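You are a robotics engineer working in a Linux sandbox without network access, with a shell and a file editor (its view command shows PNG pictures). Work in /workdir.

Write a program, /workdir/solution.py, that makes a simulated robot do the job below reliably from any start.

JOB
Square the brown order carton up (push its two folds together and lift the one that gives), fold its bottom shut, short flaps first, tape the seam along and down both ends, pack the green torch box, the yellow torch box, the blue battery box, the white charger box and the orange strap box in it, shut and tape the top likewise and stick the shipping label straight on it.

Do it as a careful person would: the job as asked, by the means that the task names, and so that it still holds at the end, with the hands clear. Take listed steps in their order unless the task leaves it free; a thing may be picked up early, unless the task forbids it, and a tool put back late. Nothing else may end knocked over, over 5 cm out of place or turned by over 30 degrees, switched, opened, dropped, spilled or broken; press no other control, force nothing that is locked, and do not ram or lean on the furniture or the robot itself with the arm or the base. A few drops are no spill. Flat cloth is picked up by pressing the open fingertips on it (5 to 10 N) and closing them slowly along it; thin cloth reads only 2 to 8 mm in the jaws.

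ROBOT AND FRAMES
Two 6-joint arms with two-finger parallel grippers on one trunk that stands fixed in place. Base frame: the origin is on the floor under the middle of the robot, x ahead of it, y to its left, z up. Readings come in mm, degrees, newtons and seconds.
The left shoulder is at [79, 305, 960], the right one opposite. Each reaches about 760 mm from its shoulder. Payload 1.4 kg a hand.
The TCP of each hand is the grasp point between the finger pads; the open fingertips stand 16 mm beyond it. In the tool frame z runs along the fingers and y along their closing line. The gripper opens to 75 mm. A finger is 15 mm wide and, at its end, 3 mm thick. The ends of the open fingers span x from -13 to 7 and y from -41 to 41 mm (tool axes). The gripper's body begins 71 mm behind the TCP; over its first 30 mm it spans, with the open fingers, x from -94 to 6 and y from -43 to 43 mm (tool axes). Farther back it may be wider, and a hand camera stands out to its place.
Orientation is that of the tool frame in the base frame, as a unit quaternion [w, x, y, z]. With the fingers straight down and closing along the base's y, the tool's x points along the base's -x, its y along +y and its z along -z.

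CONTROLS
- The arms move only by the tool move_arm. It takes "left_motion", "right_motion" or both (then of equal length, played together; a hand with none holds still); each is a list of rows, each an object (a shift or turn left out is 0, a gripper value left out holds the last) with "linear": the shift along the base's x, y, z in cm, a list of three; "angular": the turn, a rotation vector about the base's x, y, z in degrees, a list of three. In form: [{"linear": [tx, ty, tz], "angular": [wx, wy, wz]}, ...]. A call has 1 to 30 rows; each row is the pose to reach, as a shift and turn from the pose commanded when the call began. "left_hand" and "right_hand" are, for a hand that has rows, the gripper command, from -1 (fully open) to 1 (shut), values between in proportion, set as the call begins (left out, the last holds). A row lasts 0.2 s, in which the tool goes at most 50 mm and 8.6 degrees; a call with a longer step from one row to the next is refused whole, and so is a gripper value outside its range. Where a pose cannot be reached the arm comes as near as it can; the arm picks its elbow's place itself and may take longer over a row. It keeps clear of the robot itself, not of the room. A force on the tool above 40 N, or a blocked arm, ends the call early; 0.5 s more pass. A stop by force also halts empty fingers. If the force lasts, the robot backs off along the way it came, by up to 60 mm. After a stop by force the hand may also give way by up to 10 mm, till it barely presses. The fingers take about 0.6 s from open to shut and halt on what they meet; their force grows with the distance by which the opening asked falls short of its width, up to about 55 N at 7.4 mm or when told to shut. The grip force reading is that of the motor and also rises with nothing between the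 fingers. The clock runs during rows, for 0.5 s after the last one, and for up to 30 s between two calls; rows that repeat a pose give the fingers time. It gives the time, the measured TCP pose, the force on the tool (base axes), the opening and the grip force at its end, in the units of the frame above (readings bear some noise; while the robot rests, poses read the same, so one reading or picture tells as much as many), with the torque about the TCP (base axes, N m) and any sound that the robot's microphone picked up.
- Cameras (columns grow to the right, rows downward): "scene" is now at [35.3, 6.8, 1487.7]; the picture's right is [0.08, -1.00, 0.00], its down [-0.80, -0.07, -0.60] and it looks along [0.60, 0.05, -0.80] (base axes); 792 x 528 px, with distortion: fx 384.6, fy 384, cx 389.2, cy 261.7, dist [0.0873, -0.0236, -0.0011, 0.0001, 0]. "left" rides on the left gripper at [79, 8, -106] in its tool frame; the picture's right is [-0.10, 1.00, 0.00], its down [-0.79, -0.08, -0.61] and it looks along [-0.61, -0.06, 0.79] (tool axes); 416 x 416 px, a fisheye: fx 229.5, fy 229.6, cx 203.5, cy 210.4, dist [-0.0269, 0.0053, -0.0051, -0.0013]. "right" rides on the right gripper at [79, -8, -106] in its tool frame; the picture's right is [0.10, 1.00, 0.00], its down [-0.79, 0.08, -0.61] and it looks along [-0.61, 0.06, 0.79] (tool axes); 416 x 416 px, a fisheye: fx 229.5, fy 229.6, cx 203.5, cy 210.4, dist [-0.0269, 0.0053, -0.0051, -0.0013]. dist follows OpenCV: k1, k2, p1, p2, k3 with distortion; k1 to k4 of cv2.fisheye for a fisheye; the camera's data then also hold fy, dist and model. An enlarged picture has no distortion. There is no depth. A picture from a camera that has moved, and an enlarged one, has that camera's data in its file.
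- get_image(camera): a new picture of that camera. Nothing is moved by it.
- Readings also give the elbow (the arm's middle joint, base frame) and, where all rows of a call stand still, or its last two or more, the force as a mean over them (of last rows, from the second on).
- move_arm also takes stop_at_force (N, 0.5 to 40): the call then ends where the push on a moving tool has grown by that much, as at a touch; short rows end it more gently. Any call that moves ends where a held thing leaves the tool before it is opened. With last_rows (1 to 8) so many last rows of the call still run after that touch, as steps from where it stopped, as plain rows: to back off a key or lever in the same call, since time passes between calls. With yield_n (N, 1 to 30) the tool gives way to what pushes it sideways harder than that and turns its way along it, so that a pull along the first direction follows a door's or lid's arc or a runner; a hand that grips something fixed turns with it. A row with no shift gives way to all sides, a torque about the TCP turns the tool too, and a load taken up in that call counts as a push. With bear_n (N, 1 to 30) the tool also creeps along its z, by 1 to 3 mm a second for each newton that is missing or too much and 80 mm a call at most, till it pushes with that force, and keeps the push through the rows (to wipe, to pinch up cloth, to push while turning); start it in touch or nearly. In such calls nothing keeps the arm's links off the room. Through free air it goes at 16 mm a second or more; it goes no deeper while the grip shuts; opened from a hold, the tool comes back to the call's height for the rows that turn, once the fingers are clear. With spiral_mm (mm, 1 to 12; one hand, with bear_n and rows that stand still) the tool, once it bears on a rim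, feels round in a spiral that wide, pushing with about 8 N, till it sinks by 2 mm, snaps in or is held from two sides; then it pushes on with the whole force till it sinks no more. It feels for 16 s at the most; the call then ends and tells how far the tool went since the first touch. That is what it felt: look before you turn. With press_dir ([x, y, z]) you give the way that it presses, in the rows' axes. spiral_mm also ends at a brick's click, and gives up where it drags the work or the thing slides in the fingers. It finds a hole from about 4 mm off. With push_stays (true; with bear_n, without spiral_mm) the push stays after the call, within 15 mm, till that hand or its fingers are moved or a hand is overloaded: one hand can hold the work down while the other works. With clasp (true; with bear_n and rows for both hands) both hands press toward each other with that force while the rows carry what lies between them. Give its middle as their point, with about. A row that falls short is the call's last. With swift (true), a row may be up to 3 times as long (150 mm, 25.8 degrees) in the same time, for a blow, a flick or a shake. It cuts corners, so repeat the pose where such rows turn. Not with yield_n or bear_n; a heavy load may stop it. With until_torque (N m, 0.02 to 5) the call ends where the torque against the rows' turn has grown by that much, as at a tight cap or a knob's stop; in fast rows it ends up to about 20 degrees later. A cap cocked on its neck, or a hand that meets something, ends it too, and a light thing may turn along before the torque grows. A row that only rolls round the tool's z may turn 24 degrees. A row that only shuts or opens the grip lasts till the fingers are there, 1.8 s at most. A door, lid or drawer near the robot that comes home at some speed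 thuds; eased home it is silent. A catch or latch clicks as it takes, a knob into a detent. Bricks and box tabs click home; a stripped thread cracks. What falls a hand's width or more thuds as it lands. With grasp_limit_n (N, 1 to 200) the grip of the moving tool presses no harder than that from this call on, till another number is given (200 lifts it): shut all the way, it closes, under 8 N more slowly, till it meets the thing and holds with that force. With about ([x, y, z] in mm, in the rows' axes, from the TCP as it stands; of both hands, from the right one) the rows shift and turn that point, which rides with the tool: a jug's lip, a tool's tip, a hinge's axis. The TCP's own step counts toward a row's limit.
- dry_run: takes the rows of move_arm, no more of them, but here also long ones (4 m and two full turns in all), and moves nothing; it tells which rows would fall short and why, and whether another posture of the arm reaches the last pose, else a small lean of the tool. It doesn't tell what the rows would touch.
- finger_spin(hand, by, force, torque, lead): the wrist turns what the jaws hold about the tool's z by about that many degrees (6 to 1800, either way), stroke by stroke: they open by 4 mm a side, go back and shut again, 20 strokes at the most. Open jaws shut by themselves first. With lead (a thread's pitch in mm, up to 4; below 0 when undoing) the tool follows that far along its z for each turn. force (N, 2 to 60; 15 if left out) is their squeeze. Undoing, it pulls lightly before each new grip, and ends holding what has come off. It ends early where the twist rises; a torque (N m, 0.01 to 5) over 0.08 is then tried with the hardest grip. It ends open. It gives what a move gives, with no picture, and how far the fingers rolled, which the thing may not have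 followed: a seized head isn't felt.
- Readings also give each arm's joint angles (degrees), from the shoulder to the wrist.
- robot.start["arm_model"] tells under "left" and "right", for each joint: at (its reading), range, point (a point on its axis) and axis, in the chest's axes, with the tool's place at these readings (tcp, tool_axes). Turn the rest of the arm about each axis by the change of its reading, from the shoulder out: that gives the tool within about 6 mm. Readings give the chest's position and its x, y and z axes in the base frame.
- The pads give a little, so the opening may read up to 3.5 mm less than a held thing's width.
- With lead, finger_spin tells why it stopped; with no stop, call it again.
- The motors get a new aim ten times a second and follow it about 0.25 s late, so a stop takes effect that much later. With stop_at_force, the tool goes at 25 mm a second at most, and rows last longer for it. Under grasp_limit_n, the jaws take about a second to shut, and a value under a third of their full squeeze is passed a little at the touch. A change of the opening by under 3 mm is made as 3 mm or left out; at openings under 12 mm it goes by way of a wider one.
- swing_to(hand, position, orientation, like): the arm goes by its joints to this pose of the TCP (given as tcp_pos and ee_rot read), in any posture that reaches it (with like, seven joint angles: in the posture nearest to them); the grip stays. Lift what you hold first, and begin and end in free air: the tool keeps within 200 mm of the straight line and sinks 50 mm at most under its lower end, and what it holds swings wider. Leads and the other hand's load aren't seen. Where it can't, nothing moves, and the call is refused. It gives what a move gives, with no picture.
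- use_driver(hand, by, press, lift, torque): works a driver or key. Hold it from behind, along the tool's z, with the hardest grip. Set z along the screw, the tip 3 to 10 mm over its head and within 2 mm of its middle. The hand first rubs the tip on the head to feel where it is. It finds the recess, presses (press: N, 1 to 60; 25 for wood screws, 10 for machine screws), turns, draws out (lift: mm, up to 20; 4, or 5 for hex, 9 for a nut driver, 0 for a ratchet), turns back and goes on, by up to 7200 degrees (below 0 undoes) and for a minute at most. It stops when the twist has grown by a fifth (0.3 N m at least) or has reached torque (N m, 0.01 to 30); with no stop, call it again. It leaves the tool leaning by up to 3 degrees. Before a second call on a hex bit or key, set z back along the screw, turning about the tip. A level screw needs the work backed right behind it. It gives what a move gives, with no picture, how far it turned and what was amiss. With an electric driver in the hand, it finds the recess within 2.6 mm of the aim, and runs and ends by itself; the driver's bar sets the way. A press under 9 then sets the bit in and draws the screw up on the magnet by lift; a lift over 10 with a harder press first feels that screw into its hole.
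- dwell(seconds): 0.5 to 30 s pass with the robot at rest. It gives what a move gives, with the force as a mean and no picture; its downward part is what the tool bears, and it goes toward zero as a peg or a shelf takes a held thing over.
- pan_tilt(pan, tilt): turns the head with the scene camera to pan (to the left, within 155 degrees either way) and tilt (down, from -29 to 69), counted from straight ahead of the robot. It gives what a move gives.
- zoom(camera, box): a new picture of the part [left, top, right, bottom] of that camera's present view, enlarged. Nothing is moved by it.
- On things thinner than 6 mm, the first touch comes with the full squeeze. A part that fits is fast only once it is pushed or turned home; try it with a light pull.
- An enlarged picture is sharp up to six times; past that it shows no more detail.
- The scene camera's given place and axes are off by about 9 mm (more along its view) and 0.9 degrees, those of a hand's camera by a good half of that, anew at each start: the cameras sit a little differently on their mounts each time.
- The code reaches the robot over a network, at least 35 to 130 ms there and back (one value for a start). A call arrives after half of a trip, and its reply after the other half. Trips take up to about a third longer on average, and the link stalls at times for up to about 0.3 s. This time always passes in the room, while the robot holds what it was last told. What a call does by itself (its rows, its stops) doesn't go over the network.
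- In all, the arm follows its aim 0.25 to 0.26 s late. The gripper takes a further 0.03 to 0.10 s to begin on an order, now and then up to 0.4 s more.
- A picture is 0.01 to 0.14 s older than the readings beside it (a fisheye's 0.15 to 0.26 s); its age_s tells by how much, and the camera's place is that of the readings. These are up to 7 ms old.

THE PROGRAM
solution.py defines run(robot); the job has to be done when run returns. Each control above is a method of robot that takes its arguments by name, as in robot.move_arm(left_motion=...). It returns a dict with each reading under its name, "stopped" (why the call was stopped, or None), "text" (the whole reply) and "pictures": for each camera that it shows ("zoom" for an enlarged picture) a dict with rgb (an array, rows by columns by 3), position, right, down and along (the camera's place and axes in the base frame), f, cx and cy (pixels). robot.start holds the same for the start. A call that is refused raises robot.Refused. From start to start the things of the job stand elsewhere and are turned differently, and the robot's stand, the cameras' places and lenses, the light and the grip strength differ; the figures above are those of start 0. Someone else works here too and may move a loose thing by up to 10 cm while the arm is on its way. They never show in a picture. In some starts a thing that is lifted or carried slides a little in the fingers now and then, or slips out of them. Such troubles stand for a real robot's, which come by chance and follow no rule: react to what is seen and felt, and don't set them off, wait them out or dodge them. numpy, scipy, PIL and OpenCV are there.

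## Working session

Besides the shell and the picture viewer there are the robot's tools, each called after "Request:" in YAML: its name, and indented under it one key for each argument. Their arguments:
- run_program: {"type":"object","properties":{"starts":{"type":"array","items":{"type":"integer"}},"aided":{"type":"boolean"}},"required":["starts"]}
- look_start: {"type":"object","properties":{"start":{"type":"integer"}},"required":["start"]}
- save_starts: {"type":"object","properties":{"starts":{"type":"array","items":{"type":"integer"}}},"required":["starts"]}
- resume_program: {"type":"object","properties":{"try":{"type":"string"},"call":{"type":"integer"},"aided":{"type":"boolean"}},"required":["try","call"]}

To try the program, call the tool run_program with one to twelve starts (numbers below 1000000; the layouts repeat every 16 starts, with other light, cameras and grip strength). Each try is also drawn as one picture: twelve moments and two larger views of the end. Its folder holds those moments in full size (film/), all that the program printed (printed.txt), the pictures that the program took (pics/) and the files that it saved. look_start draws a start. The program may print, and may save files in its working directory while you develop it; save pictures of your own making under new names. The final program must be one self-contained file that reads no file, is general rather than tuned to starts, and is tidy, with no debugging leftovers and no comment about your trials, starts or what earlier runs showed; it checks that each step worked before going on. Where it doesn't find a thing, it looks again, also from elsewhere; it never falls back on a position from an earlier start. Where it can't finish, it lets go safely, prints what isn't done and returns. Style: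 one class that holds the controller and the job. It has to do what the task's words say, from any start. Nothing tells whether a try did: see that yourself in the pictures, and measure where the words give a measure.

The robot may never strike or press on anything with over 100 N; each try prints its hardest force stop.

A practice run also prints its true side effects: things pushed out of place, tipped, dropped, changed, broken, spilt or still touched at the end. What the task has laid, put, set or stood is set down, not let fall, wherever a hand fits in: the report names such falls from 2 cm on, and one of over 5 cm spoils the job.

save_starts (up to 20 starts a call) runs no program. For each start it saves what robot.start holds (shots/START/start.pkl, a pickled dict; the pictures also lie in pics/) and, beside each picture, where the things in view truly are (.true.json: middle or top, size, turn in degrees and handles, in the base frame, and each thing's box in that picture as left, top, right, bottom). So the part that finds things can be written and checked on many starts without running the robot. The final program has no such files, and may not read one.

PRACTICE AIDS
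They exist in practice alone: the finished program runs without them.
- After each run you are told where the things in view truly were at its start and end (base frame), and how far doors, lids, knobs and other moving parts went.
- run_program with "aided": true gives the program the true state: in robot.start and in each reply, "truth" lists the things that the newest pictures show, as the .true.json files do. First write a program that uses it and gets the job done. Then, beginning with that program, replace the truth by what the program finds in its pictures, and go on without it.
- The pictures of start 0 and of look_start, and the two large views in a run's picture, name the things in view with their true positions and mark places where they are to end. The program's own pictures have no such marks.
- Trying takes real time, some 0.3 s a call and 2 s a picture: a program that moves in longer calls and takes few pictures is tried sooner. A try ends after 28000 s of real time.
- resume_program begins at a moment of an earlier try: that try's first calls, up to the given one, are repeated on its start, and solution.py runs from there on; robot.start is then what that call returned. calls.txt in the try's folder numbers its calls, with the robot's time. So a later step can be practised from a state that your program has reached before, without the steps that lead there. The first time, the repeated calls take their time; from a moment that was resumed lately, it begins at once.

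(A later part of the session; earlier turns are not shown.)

```bash
cd /workdir && wc -l src/*.py && cat src/e_tape.py
```

```text
   616 src/a_base.py
   232 src/b_motion.py
   247 src/c_sight.py
   178 src/d_carton.py
   208 src/d_flaps.py
   259 src/e_tape.py
   192 src/f_pack.py
   100 src/g_label.py
    54 src/z_end.py
  2086 total
    # ------------------------------------------------------------ the tape gun

    def holding(self, G, *pushes):
        """The right hand's command that has the gun at G, bearing its weight and pushing as given."""
        return loaded('right', G @ self.gun_grip, (GUN_WEIGHT * Z, apply(G, GUN_CENTROID)), *pushes)

    def held_gun(self):
        return self.tool('right') @ inverse(self.gun_grip)

    def take_gun(self, slant=None):
        grip = handle_grip(slant)
        for _ in range(4):
            self.see_gun()
            G = self.poses['gun']
            self.travel(right=shifted(G @ grip, 85 * Z), grip={'right': 60})
            self.see_gun()
            if rows_between(G, self.poses['gun'], 9, 5) > 1:
                continue
            if self.descend('right', G @ grip, 40 * Z) < 9:
                self.grip('right', 0, rest=5)
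                if 17 < self.width('right') < 29:
                    self.gun_grip, self.roller_error = inverse(G) @ self.tool('right'), np.zeros(3)
                    self.load['right'] = placed(inverse(self.gun_grip), GUN_BEADS)
                    del self.solids['gun']
                    self.go(right=self.holding(shifted(G, 70 * Z)), step=15)
                    return
            self.grip('right', 60)
            self.go(right=shifted(G @ grip, 85 * Z))
            self.park('right')
        raise RuntimeError('the tape gun could not be taken')

    def lay_gun(self, G):
        self.travel(right=self.holding(shifted(G, 60 * Z)), step=28)
        self.go(right=[self.holding(shifted(G, 12 * Z)), shifted(G @ self.gun_grip, -2 * Z)], step=10, rest=3)
        self.load['right'] = None
        self.grip('right', 60)
        self.set_gun(G)
        self.go(right=shifted(self.aim['right'], 85 * Z))

    def ready_place(self):
        """Where the gun lies crosswise on its board, so that the hand can take it either way round."""
        def merit(G):
            raised = shifted(G, 70 * Z)
            holds = [handle_grip(slant) for slant in (None, HIGH_SLANT, LOW_SLANT)]
            grips = [shifted(G @ hold, height * Z) for hold in holds for height in (0, 85)]
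            grips += [loaded('right', raised @ hold, (GUN_WEIGHT * Z, raised[:3, 3])) for hold in holds]
            q, margin = solve('right', np.array(grips))
            hand, gun = self.beads('right', q, 60)[:, UPPER_BEADS:], placed(G, GUN_BEADS)
            return min(margin.min(), *(gap_to_solids(beads, self.solids['feeder'], floor=0).min() for beads in (hand, gun)))

        places = [self.poses['tools board'] @ level(x, y, yaw, GUN_HEIGHT - TABLE)
                  for y, yaw, x in itertools.product((-60, -45, -30, -75), (-90, -100, -80, -110, -70), (-85, -100, -70))]
        return max(places, key=lambda G: min(merit(G), 22))

    def lay_gun_ready(self):
        self.poses['gun ready'] = self.ready_place()
        self.take_gun()
        self.poses.setdefault('gun home', self.poses['gun'])
        self.lay_gun(self.poses['gun ready'])
        self.park('right')
        self.see_gun()

    def put_gun_back(self):
        for _ in range(3):
            self.take_gun()
            self.lay_gun(self.poses['gun home'])
            self.park('right')
            self.see_gun()
            if rows_between(self.poses['gun'], self.poses['gun home'], 25, 12) < 1:
                return
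        raise RuntimeError('the tape gun is not back in its place')

    # ------------------------------------------------------------ taping

    def seam(self):
        """Frame in the middle of the shut flaps, as the right hand's readings have it when the roller is there."""
        return shifted(self.rim(), CARD / 2 * Z - self.roller_error)

    def rolling(self, y, z, attitude, force=(0, 0)):
        """The right hand's command that has the roller at (y, z) in the seam's plane, pushing along y and z."""
        seam = self.seam()
        G = seam @ gun_on_seam(y, z, *attitude)
        return self.holding(G, (seam[:3, :3] @ vec(0, *force), apply(G, ROLLER)))

    def roll(self, *stages, step=8):
        """Take the gun through stages, each as rolling takes it. Returns where the roller got to, and whether tape came off the roll."""
        self.sounds = []
        self.go(right=[self.rolling(*stage) for stage in stages], step=step, turn=4, rest=2)
        return apply(inverse(self.seam()) @ self.held_gun(), ROLLER), 'rip' in self.sounds

    def sight_gun(self, on_top=False):
        """Look where the roller truly is and whether the gun has turned in the jaws. On the carton, the roller's height is known."""
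        def seen_at(*error):
            return pose(roller + error[:3], from_rotvec(error[3:]) @ G[:3, :3]) @ pose(-ROLLER)

        def model(*error):
            return gun_layers(seen_at(*error), from_behind=G[1, 0] < -0.6)

        def turned(angle):
            error = (tcp - roller) - rot(G[:3, 1], angle) @ (tcp - roller)
            return vec(*error[:2], self.rim()[2, 3] + CARD / 2 + 12 - roller[2] if on_top else -7, *(angle * G[:3, 1]))

        G, tcp = self.held_gun(), self.tool('right')[:3, 3]
        roller = apply(G, ROLLER)
        view = self.close_up(apply(G, (10, -15, 0)), 170, bare=True)
        tape, red, dark = (likeness(view, colour) for colour in ('tape', 'red', 'dark'))
        both = np.maximum(tape, red)
        scores = [score * (120 / view['f']) ** 2 for score in (both.clip(-1, 0), both.clip(0), (red.clip(0) - tape.clip(0)) / 2, dark)]
        error = max((fitted(view, scores, model, turned(angle), (8, 8, 0.01 if on_top else 2, 1.5, 1.5, 1.5)) for angle in (0, -9, 9)),
                    key=lambda error: covered(view, scores, model(*error)) - 0.02 * error[3:] @ error[3:])
        if agreement(view, [both], model(*error)) < 0.3:
            raise RuntimeError('the tape gun is not where the hand should hold it')
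        if abs(error[3:] @ G[:3, 1]) > 5:
            self.gun_grip[:3, :3] = rot(Y, -error[3:] @ G[:3, 1]) @ self.gun_grip[:3, :3]
        self.roller_error = roller + error[:3] - apply(self.held_gun(), ROLLER)

    def see_seam(self):
        """The shut carton's place, set right by its seam: the tape on it or, as a raised flap's edge only seems farther, a near dark line."""
        def merit(change):
            shift, turn = change
            columns = np.round(shift - xs[0] - ys * np.radians(turn)).astype(int)
            return score[np.arange(len(ys)), columns].sum() - 0.002 * shift ** 2 - 0.05 * turn ** 2

        view, xs, ys = self.see_carton(), np.arange(-60, 61), np.arange(-115, 116, 5)
        light, tape, seen = (self.top_values(view, image, xs, ys) for image in (view['tones'][2], likeness(view, 'tape'), view['unhidden']))
        line = (cv2.blur(light, (11, 1)) - light).clip(0, 0.1) * seen * (tape < 0) * (xs < 6)
        score = cv2.blur(tape.clip(0), (49, 1)) + 2 * line
        shift, turn = max(itertools.product(range(-18, 19), np.arange(-5, 5.1, 0.5)), key=merit)
        self.set_carton(self.place + vec(*shift * self.rim()[:2, 0], turn))

    def pinning(self, stance, height=0.0, force=(0, 0)):
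        """The left hand pinning the carton by its seam, from above the right arm."""
        y, slew, pitch, roll = stance
        rim = self.rim()
        tip = apply(rim, (-6, y, CARD / 2 + height))
        T = at_tip(tip, rot(Z, slew) @ rot(Y, -pitch) @ DOWN @ rot(Z, roll))
        return loaded('left', T, (rim[:3, :3] @ vec(0, *force), tip))

    def plan_left_end(self):
        """The gun's attitude for the left end wall, and the stance of the hand that pins an empty carton, that leave the most room.

        A gun that is slewed much lays no tape. The robot keeps the commanded poses apart,
        so there has to be room between those as well as between the true ones.
        """
        seam, obstacles = self.seam(), self.obstacles('carton')
        carton = [solid(seam, (0, 0, -100), (WIDTH, LENGTH, 200))]
        stages = ((110, 12, (0, -6)), (128, 12, (1, -3.5)), (147, 0, (0.5, -1.5)),
                  (AT_WALL, -16, (-7, 0)), (AT_WALL, -TAIL, (-7, -1.5)), (AT_WALL + 3, -TAIL + 8, (0, 0)))
        usual, spread = vec(58, 8, -2, -14, -18, 45, -10), vec(2.5, 3.2, 2.5, 10, 10, 3, 12)

        def lacks(change):
            attitude, stance = np.split(usual + spread * change, [3])
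            true = [seam @ gun_on_seam(y, z, *attitude) @ self.gun_grip for y, z, _ in stages]
            q, margins = solve('right', np.array([true, [self.rolling(y, z, attitude, force) for y, z, force in stages]]))
            right, commanded = self.beads('right', q, bare=True)
            rooms = [3 * margins.min(0), 2 * gap_to_solids(right[:, UPPER_BEADS:], obstacles), 2 * gap_to_solids(right[:, UPPER_BEADS:], carton)]
            if not self.packed:
                left = self.beads('left', solve('left', np.array([self.pinning(stance), self.pinning(stance, 0, (3, -9))]))[0], 0)
                rooms += [gap_to_beads(commanded, left[1]) - 14, gap_to_beads(right, left[0]) - 8]
            return np.concatenate([((28 - np.ravel(rooms)).clip(0) ** 2) / 25, 1.5 * change])

        change = least_squares(lacks, np.full(7, 0.1), bounds=(-2, 2), diff_step=0.3, max_nfev=15).x
        return np.split(usual + spread * change, [3])

    def tape_right_end(self):
        """Press the tape's end on the right wall and roll up over the edge."""
        upright, low = ((-10, 0, tilt + (0 if self.lower == OPEN else 4)) for tilt in (0, 5))
        for aside in (0, 0, 10, -10):
            self.travel(right=self.rolling(-AT_WALL - 50, -50, low), step=28)
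            self.see_seam()
            self.sight_gun()
            self.roller_error[0] += aside
            (_, y, _), _ = self.roll((-AT_WALL, -TAIL, low), (-AT_WALL, -TAIL, low, (6.5, 0)))
            self.roller_error[1] -= np.clip(y + AT_WALL - 5, -12, 15)
            if self.roll((-AT_WALL, -23, upright, (6, 0)), (-AT_WALL, -8, upright, (4.5, 0)))[1]:
                break
            self.roll((-AT_WALL, -8, upright), (-AT_WALL - 40, -8, upright), step=20)
        else:
            raise RuntimeError('the tape does not stick')
        for lift in (0, 1, 2, 3):
            (_, y, z), _ = self.roll((-AT_WALL, 2, upright, (3, lift)), (-138, 8, upright, (2.3, lift)), (-132, 12, upright, (1.8, lift - 0.7)))
            if y > -124 and z > 5:
                self.roll((-122, 12, upright, (1.5, -3)), (-108, 12, (-8, 0, 0), (1.5, -5)), (-90, 12, (-5, 0, 0), (1.5, -6)))
                return
        raise RuntimeError('the roller does not come over the edge')

    def tape_along(self, start, end):
        """Roll from one stage on the seam to another, and once more if no tape comes off."""
        for _ in range(3):
            self.sight_gun(on_top=True)
            if self.roll((*start, (0, -6)), (*end, (1, -6.5)))[1]:
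                return
            self.roll(end, (end[0], 45, end[2]), (start[0] - 15, 45, start[2]), (start[0] - 15, *start[1:]), (start[0] - 15, *start[1:], (0, -6)), step=14)
        raise RuntimeError('the tape does not stick')

    def tape_left_end(self, attitude):
        """Roll over the left edge and down the wall. Returns whether tape came off there."""
        for further in (0, 6, 12):
            (_, _, z), _ = self.roll(*((y + further, z, attitude, force) for y, z, force in (
                (128, 12, (1, -3.5)), (136, 10, (1, -2.5)), (141, 0, (0.5, -1.5)), (141, -10, (-0.5, -0.5)))))
            if z < -2:
                break
        else:
            raise RuntimeError('the roller does not come over the edge')
        for force in (7, 8.5, 10):
            self.roll((AT_WALL, -16, attitude, (-force, 0)))
            _, stuck = self.roll((AT_WALL, -TAIL, attitude, (-force, -1.5)))
            self.roll((AT_WALL + 3, -TAIL + 8, attitude))
            if stuck:
                return True
            self.roll((AT_WALL + 3, -16, attitude))
        return False

    def hold_flaps(self):
        self.reach_for(lambda: {'left': shifted(self.on_near_flap(self.rim(), 90), 50 * Z)}, self.see_carton, grip={'left': ASTRIDE_SEAM})
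        self.go(left=[self.on_near_flap(self.rim(), 90), self.on_near_flap(self.rim(), 90, 8, beyond=8)], step=12, rest=2)
        self.holding_flaps = True

    def tape_shows(self):
        """Whether tape is seen on the seam from end to end."""
        view = self.close_up(self.rim()[:3, 3], 170)
        return (self.top_values(view, likeness(view, 'tape'), np.linspace(-6, 6, 5), np.arange(-116, 117, 2)).mean(1) > 0).all()

    def tape_seam(self):
        """Up the right end, along the seam and down the left end. The left hand holds the flaps until the tape does."""
        if not self.holding_flaps:
            self.see_carton()
            self.slide_carton(self.work_place() + 20 * X, slack=25)
            self.park('right')
            self.hold_flaps()
        self.take_gun(HIGH_SLANT if self.lower == OPEN else LOW_SLANT)
        self.tape_right_end()
        self.tape_along((-85, 12, (-5, 0, 0)), (22, 12, (0, 0, 0)))

        T = self.tool('left')
        self.holding_flaps = False
        self.go(left=[T, shifted(T, (0, 10, 25)), shifted(T, (0, 60, 55))], step=14, grip={'left': ASTRIDE_SEAM + 6})
        self.travel(left=ALOFT, grip={'left': 0})
        attitude, _ = self.plan_left_end()
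        self.roll((50, 12, attitude, (0, -5.5)))
        self.see_seam()
        self.tape_along((55, 12, attitude), (110, 12, attitude))
        self.see_seam()
        attitude, stance = self.plan_left_end()
        self.roll((110, 12, attitude, (0, -6)))
        if not self.packed:
            self.travel(left=self.pinning(stance, 30))
            self.go(left=[self.pinning(stance, 0, force) for force in ((0, 0), (0, -8), (3, -9))], step=8, rest=2)
        stuck = self.tape_left_end(attitude)
        if not self.packed:
            self.go(left=[self.pinning(stance), self.pinning(stance, 30)], step=12, grip={'left': 6})
            self.travel(left=ALOFT)
        self.roll((AT_WALL + 12, -20, attitude), (AT_WALL + 12, 30, attitude), (100, 55, 0.6 * attitude), (0, 40, 0.1 * attitude), step=20)
        self.lay_gun(self.poses['gun ready'])
        self.park()
        self.see_seam()
        if not (stuck and self.tape_shows()):
            raise RuntimeError('the tape has a gap')
```

```bash
cd /workdir && cat src/b_motion.py src/z_end.py && cat dev/build.py
```

```text
class CartonPacker:
    """The controller and the job. A step that goes wrong raises RuntimeError."""

    def __init__(self, robot):
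        self.robot = robot
        self.reading = dict(robot.start)
        self.aim = {hand: self.tool(hand) for hand in HANDS}
        self.drift = dict.fromkeys(HANDS, 0.0)  # how far a commanded pose may be from the aim since rows fell short
        self.opening = {hand: FULL_OPENING for hand in HANDS}
        self.load = {hand: None for hand in HANDS}  # beads of what each hand carries, in its tool frame
        self.sounds = []
        self.random = np.random.default_rng(0)
        self.head = None
        self.mount = np.zeros(6)
        self.tint = None
        self.solids = {'trunk': TRUNK}
        self.poses = {}
        self.gun_grip = None  # the right tool's pose in the gun's frame
        self.roller_error = np.zeros(3)  # how far the held gun's roller is from where the readings put it
        self.holding_flaps = False
        self.box_taken_at = None  # the left tool's pose there
        self.packed = []
        self.middle_lane = None  # between the torch boxes, in the carton's frame
        self.place = None  # the carton's x, y and yaw
        self.lying = True
        self.shear = 2.0  # angle between its walls
        self.upper = self.lower = OPEN  # its flaps that face up (or the robot), and the others

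    # ------------------------------------------------------------ moving

    def call(self, control, **arguments):
        try:
            reply = getattr(self.robot, control)(**arguments)
        except self.robot.Refused as refusal:
            raise RuntimeError(f'{control} was refused: {refusal}') from None
        self.reading.update(reply)
        self.sounds += (reply.get('heard') or '').split(', ')
        return reply

    def tool(self, hand):
        w, x, y, z = self.reading[hand + '_ee_rot']
        return pose(self.reading[hand + '_tcp_pos'], Rotation.from_quat([x, y, z, w]).as_matrix())

    def width(self, hand):
        return self.reading[hand + '_grip_width']

    def lag(self, hand, point=(0, 0, 16)):
        """How far a point of the tool stays behind its commanded place."""
        return apply(self.aim[hand], point) - apply(self.tool(hand), point)

    def play(self, rows, grip=None, **options):
        """Run rows of poses, given by hand, with the grippers set to the given openings."""
        self.opening.update(grip or {})
        for snags in range(8):
            before = self.aim
            trouble, rows = self.send(rows, grip or {}, options)
            if not trouble:
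                return
            hand = 'left' if '(left hand)' in trouble else 'right'
            if 'left the tool' not in trouble:
                break
            if self.load[hand] is not None:
                self.load[hand] = None
                break
            # Nothing was meant to be held: the jaws only came free of something that they touched.
            if snags:
                grip = {**(grip or {}), hand: min(self.opening[hand] + 3, FULL_OPENING)}
                self.opening.update(grip)
            lags = sum(np.linalg.norm(np.array(poses[:30])[:, :3, 3] - self.aim[hand][:3, 3], axis=1) for hand, poses in rows.items())
            rows = self.rows_through({**{hand: [T] for hand, T in before.items()}, **{hand: poses[lags.argmin():] for hand, poses in rows.items()}})
        raise RuntimeError(trouble)

    def send(self, rows, grip, options):
        """Returns what stopped the rows, if anything did, and the rows from that call on."""
        while any(rows.values()):
            arguments = {hand + '_hand': float(1 - 2 * opening / FULL_OPENING) for hand, opening in grip.items()}
            for hand, poses in rows.items():
                A = self.aim[hand]
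                arguments[hand + '_motion'] = [
                    {'linear': ((T[:3, 3] - A[:3, 3]) / 10).tolist(), 'angular': to_rotvec(T[:3, :3] @ A[:3, :3].T).tolist()}
                    for T in poses[:30]]
            reply = self.call('move_arm', **arguments, **options)
            shortfalls, done = re.findall(r'(left|right) hand out of reach.*?row (\d+).*?short by ([\d.]+) mm', reply['text']), 30
            for hand, row, distance in shortfalls:
                self.drift[hand] += float(distance) + 1
                done = min(done, int(row))
            if reply['stopped'] or shortfalls and max(self.drift.values()) > 30:
                self.aim, self.drift = {hand: self.tool(hand) for hand in HANDS}, dict.fromkeys(HANDS, 1.0)
                self.anchor(*HANDS)
                return reply['stopped'] or 'an arm cannot go where it should', rows
            self.aim = {**self.aim, **{hand: poses[:done][-1] for hand, poses in rows.items()}}
            rows = {hand: poses[done:] for hand, poses in rows.items()}
            if not shortfalls:
                self.anchor(*rows)
        return None, rows

    def anchor(self, *hands):
        """Rows are relative, so where the robot's commanded pose has drifted from the aim, this brings it back."""
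        for hand in filter(self.drift.get, hands):
            x, y, z, w = Rotation.from_matrix(self.aim[hand][:3, :3]).as_quat().tolist()
            with contextlib.suppress(RuntimeError):
                self.call('swing_to', hand=hand, position=self.aim[hand][:3, 3].tolist(), orientation=[w, x, y, z],
                          like=self.reading[hand + '_joint angles'])
                self.drift[hand] = 0.0

    def rows_through(self, ways, step=35.0, turn=7.0):
        """Rows that lead straight through each hand's list of poses; step and turn limit a row."""
        rows, at = {hand: [] for hand in ways}, self.aim
        for index in range(max(map(len, ways.values()))):
            to = {hand: reachable(hand, way[min(index, len(way) - 1)]) for hand, way in ways.items()}
            count = max(1, int(np.ceil(max(rows_between(at[hand], to[hand], step, turn) for hand in ways) - 1e-6)))
            for hand in ways:
                rows[hand] += [reachable(hand, blend(at[hand], to[hand], (row + 1) / count)) for row in range(count)]
            at = to
        return rows

    def go(self, left=None, right=None, step=35.0, turn=7.0, rest=1, grip=None):
        """Move through one pose or a list of poses for each hand, then rest for some rows."""
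        ways = {hand: way if isinstance(way, list) else [way] for hand, way in zip(HANDS, (left, right)) if way is not None}
        self.play({hand: poses + poses[-1:] * rest for hand, poses in self.rows_through(ways, step, turn).items()}, grip)

    def go_both(self, pairs, **options):
        self.go(*([pair[hand] for pair in pairs] for hand in HANDS), **options)

    def grip(self, hand, opening, rest=4, **options):
        self.play({hand: [self.aim[hand]] * rest}, {hand: opening}, **options)

    def descend(self, hand, T, above, beyond=0.0):
        """Come down on a pose from `above` it, making up for the arm's sag. Returns how much higher the tool came to rest."""
        self.go(**{hand: shifted(T, above)}, step=20, rest=2)
        sag = self.lag(hand).clip(-15, 15)
        for shift in (above / 2, -beyond * unit(above)):
            self.go(**{hand: shifted(T, sag + shift)}, step=12, rest=2)
            if (self.lag(hand) - sag)[2] < -9:
                break
        return (self.tool(hand) - T)[2, 3]

    def feel_down(self, poses):
        """Lower the hands bit by bit about the given poses until they touch. Returns how much higher each one did."""
        self.go(**{hand: shifted(T, 9 * Z) for hand, T in poses.items()}, step=12, rest=3)
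        sag = {hand: self.lag(hand)[2] for hand in poses}
        for height in range(6, -13, -3):
            free = [hand for hand in poses if self.lag(hand)[2] > sag[hand] - 2.5]
            if free:
                self.go(**{hand: shifted(poses[hand], height * Z) for hand in free}, rest=2)
        return {hand: Z * (self.tool(hand) - T)[2, 3] for hand, T in poses.items()}

    def beads(self, hand, q=None, opening=None, bare=False):
        """An arm with its hand and, unless bare, its load as beads, at joint angles (or a stack of them)."""
        q = solve(hand, self.aim[hand])[0] if q is None else q
        parts = hand_beads(hand, max(self.opening[hand], self.width(hand)) if opening is None else opening)
        if self.load[hand] is not None and not bare:
            parts = np.vstack([parts, self.load[hand]])
        return np.concatenate([placed(T, beads) for T, beads in zip(links(hand, q), (*LINK_BEADS, parts))], -2)

    def obstacles(self, *ignored):
        return [part for name, parts in self.solids.items() if name not in ignored for part in parts]

    def room(self, hand, poses, obstacles, opening=None):
        """Clearance from the obstacles at each pose, cut down where a joint is near its limit."""
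        q, margin = solve(hand, poses)
        return np.minimum(gap_to_solids(self.beads(hand, q, opening)[..., UPPER_BEADS:, :], obstacles), 4 * margin - 8)

    def route(self, hand, goal, opening):
        """Joint angles along a smooth way to goal that keeps clear of all that is known and of the other arm."""
        start = solve(hand, self.aim[hand])[0]
        obstacles, other = self.obstacles(), self.beads(OTHER[hand])
        sag = vec(0, 0, 0 if self.load[hand] is None else LOAD_SAG[hand], 0)
        coarse, fine = (0.5 - 0.5 * np.cos(np.linspace(0, np.pi, count)) for count in (28, 161))

        def way(bends, t):
            t = t[:, None]
            q = start + (goal - start) * t + 3 * t * (1 - t) * ((1 - t) * bends[..., None, :6] + t * bends[..., None, 6:])
            return q.clip(np.minimum(JOINT_LOW + 4, np.minimum(start, goal)), np.maximum(JOINT_HIGH - 4, np.maximum(start, goal)))

        def gaps(q):
            beads = self.beads(hand, q, max(opening, self.width(hand)))
            solved, margin = solve(hand, forward(hand, q))
            unsound = (np.abs(solved - q).max(-1) > 1) | (margin < 0)
            return np.minimum(gap_to_solids(beads[..., UPPER_BEADS:, :] - sag, obstacles), gap_to_beads(beads, other) - 20) - 60 * unsound

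        ends = gaps(np.array([start, goal]))
        wanted = np.minimum(40, np.minimum(ends[0] + 120 * coarse, ends[1] + 120 * (1 - coarse)))

        def lacks(bends):
            return np.concatenate([(wanted - gaps(way(bends, coarse))).clip(0), 0.12 * bends], -1)

        def slopes(bends):
            values = lacks(bends + np.vstack([np.zeros(12), np.eye(12)]))
            return (values[1:] - values[0]).T

        best, best_lack = np.zeros(12), np.inf
        for attempt in range(6):
            trials = 12.0 * attempt * self.random.normal(size=(40 if attempt else 1, 12))
            bends = trials[(lacks(trials) ** 2).sum(1).argmin()]
            bends = least_squares(lambda change: lacks(bends + change), np.zeros(12), lambda change: slopes(bends + change),
                                  x_scale=15, max_nfev=14, ftol=0.01).x + bends
            lack = lacks(bends)[:-12].max()
            if lack < best_lack:
                best, best_lack = bends, lack
            if best_lack < 8 + 3 * attempt:
                break
        if gaps(way(best, fine)).min() < min(ends.min() - 5, 5):
            raise RuntimeError(f'the {hand} arm has no free way')
        return way(best, fine)

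    def travel(self, left=None, right=None, grip=None, step=38.0):
        """Take one arm after the other through free air to a pose, or to joint angles."""
        for hand, goal in zip(HANDS, (left, right)):
            if goal is None:
                continue
            if goal.ndim == 2:
                goal, _ = solve(hand, reachable(hand, goal))
            opening = (grip or {}).get(hand, self.opening[hand])
            poses = forward(hand, self.route(hand, goal, opening))
            done = np.cumsum([0] + [rows_between(A, B, step, step / 5.5) for A, B in zip(poses, poses[1:])])
            if done[-1] > 0.02 or opening != self.opening[hand]:
                rows = list(poses[np.searchsorted(done, np.linspace(0, done[-1], int(done[-1]) + 2)[1:-1])]) + [poses[-1]]
                self.go(**{hand: rows}, step=48, turn=8.4, grip={hand: opening} if grip and hand in grip else None)

    def back_off(self, hand):
        """Stop pushing, and leave what the hand is near by the straight way that gains the most room."""
        T = self.tool(hand)
        directions = (Z, -T[:3, 2], Z - T[:3, 2], Z + SIDE[hand] * Y, Z - X, Z - SIDE[hand] * Y, SIDE[hand] * Y)
        ways = np.array([[shifted(T, distance * unit(direction)) for distance in (0, 10, 25, 45, 70, 100)] for direction in directions])
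        rooms = np.minimum(self.room(hand, ways, self.obstacles()), 30)
        best = rooms.sum(1).argmax()
        self.go(**{hand: list(ways[best, :rooms[best].argmax() + 1])}, step=12)

    def park(self, *hands):
        self.travel(**{hand: PARKED for hand in hands or HANDS})

    def steps(self):
        return [('find the things', self.survey),
                ('lay the tape gun ready', self.lay_gun_ready),
                ('square the carton up', self.square_up),
                ('stand it bottom up', self.turn_carton),
                ('fold the bottom shut', self.fold_flaps),
                ('tape the bottom', self.tape_seam),
                ('tip it over', self.turn_carton),
                ('stand it upright', lambda: self.turn_carton(70)),
                *((f'pack the {colour} box', functools.partial(self.pack_box, colour)) for colour in GOODS),
                ('fold the top shut', self.fold_flaps),
                ('tape the top', self.tape_seam),
                ('put the tape gun back', self.put_gun_back),
                ('lay the label on the carton', self.lay_label),
                ('rub the label down', self.rub_label)]

    def let_go(self):
        """Take the hands off, put down what they still hold and park them. A hand that holds untaped flaps shut stays."""
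        hands = ('right',) if self.holding_flaps else HANDS
        for hand in hands:
            self.back_off(hand)
        if self.load['left'] is not None:
            self.put_box_back()
        if self.load['right'] is not None and 'gun' not in self.solids:
            if not self.holding_flaps:
                self.travel(left=ALOFT)
            self.lay_gun(self.poses['gun ready'])
        self.park(*hands)

    def succeeds(self, name, step, tries=4):
        for attempt in range(tries):
            try:
                if attempt:
                    self.let_go()
                    self.overview()
                step()
                return True
            except RuntimeError as trouble:
                print(f'Trouble in trying to {name}: {trouble}')
        return False

    def work(self):
        steps = self.steps()
        for index, (name, step) in enumerate(steps):
            if not self.succeeds(name, step):
                self.holding_flaps = False
                self.succeeds('let go', self.let_go)
                print('Not done:', '; '.join(name for name, _ in steps[index:]))
                return
        print('The carton is packed, taped and labelled.')


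def run(robot):
    CartonPacker(robot).work()
import sys,glob,base64,os
# usage: build.py [final] | [exp=dev/x.py] [from=run:call] [until=step]
def source(): return ''.join(open(f).read() for f in sorted(glob.glob('/workdir/src/*.py')))
if __name__=='__main__':
    a=dict(x.split('=') if '=' in x else (x,1) for x in sys.argv[1:]); s=source()
    if 'final' not in a:
        st=None
        if 'from' in a:
            r,c=a['from'].split(':'); st=base64.b64encode(open(glob.glob('/workdir/runs/%s*/state_%s.pkl'%(r,c))[0],'rb').read()).decode()
        s=s[:s.index('def run(robot)')]+'STATE=%r\nUNTIL=%r\nBEGIN=%r\nVERBOSE=%r\nKEEP=%r\nPEEK=%r\n'%(st,a.get('until'),a.get('begin'),int(a.get('v',0)),'keep' in a,a.get('peek'))+open('/workdir/dev/harness.py').read()
        if 'exp' in a: s+='\n'+open(a['exp']).read()
    compile(s,'solution','exec'); open('/workdir/solution.py','w').write(s)
```

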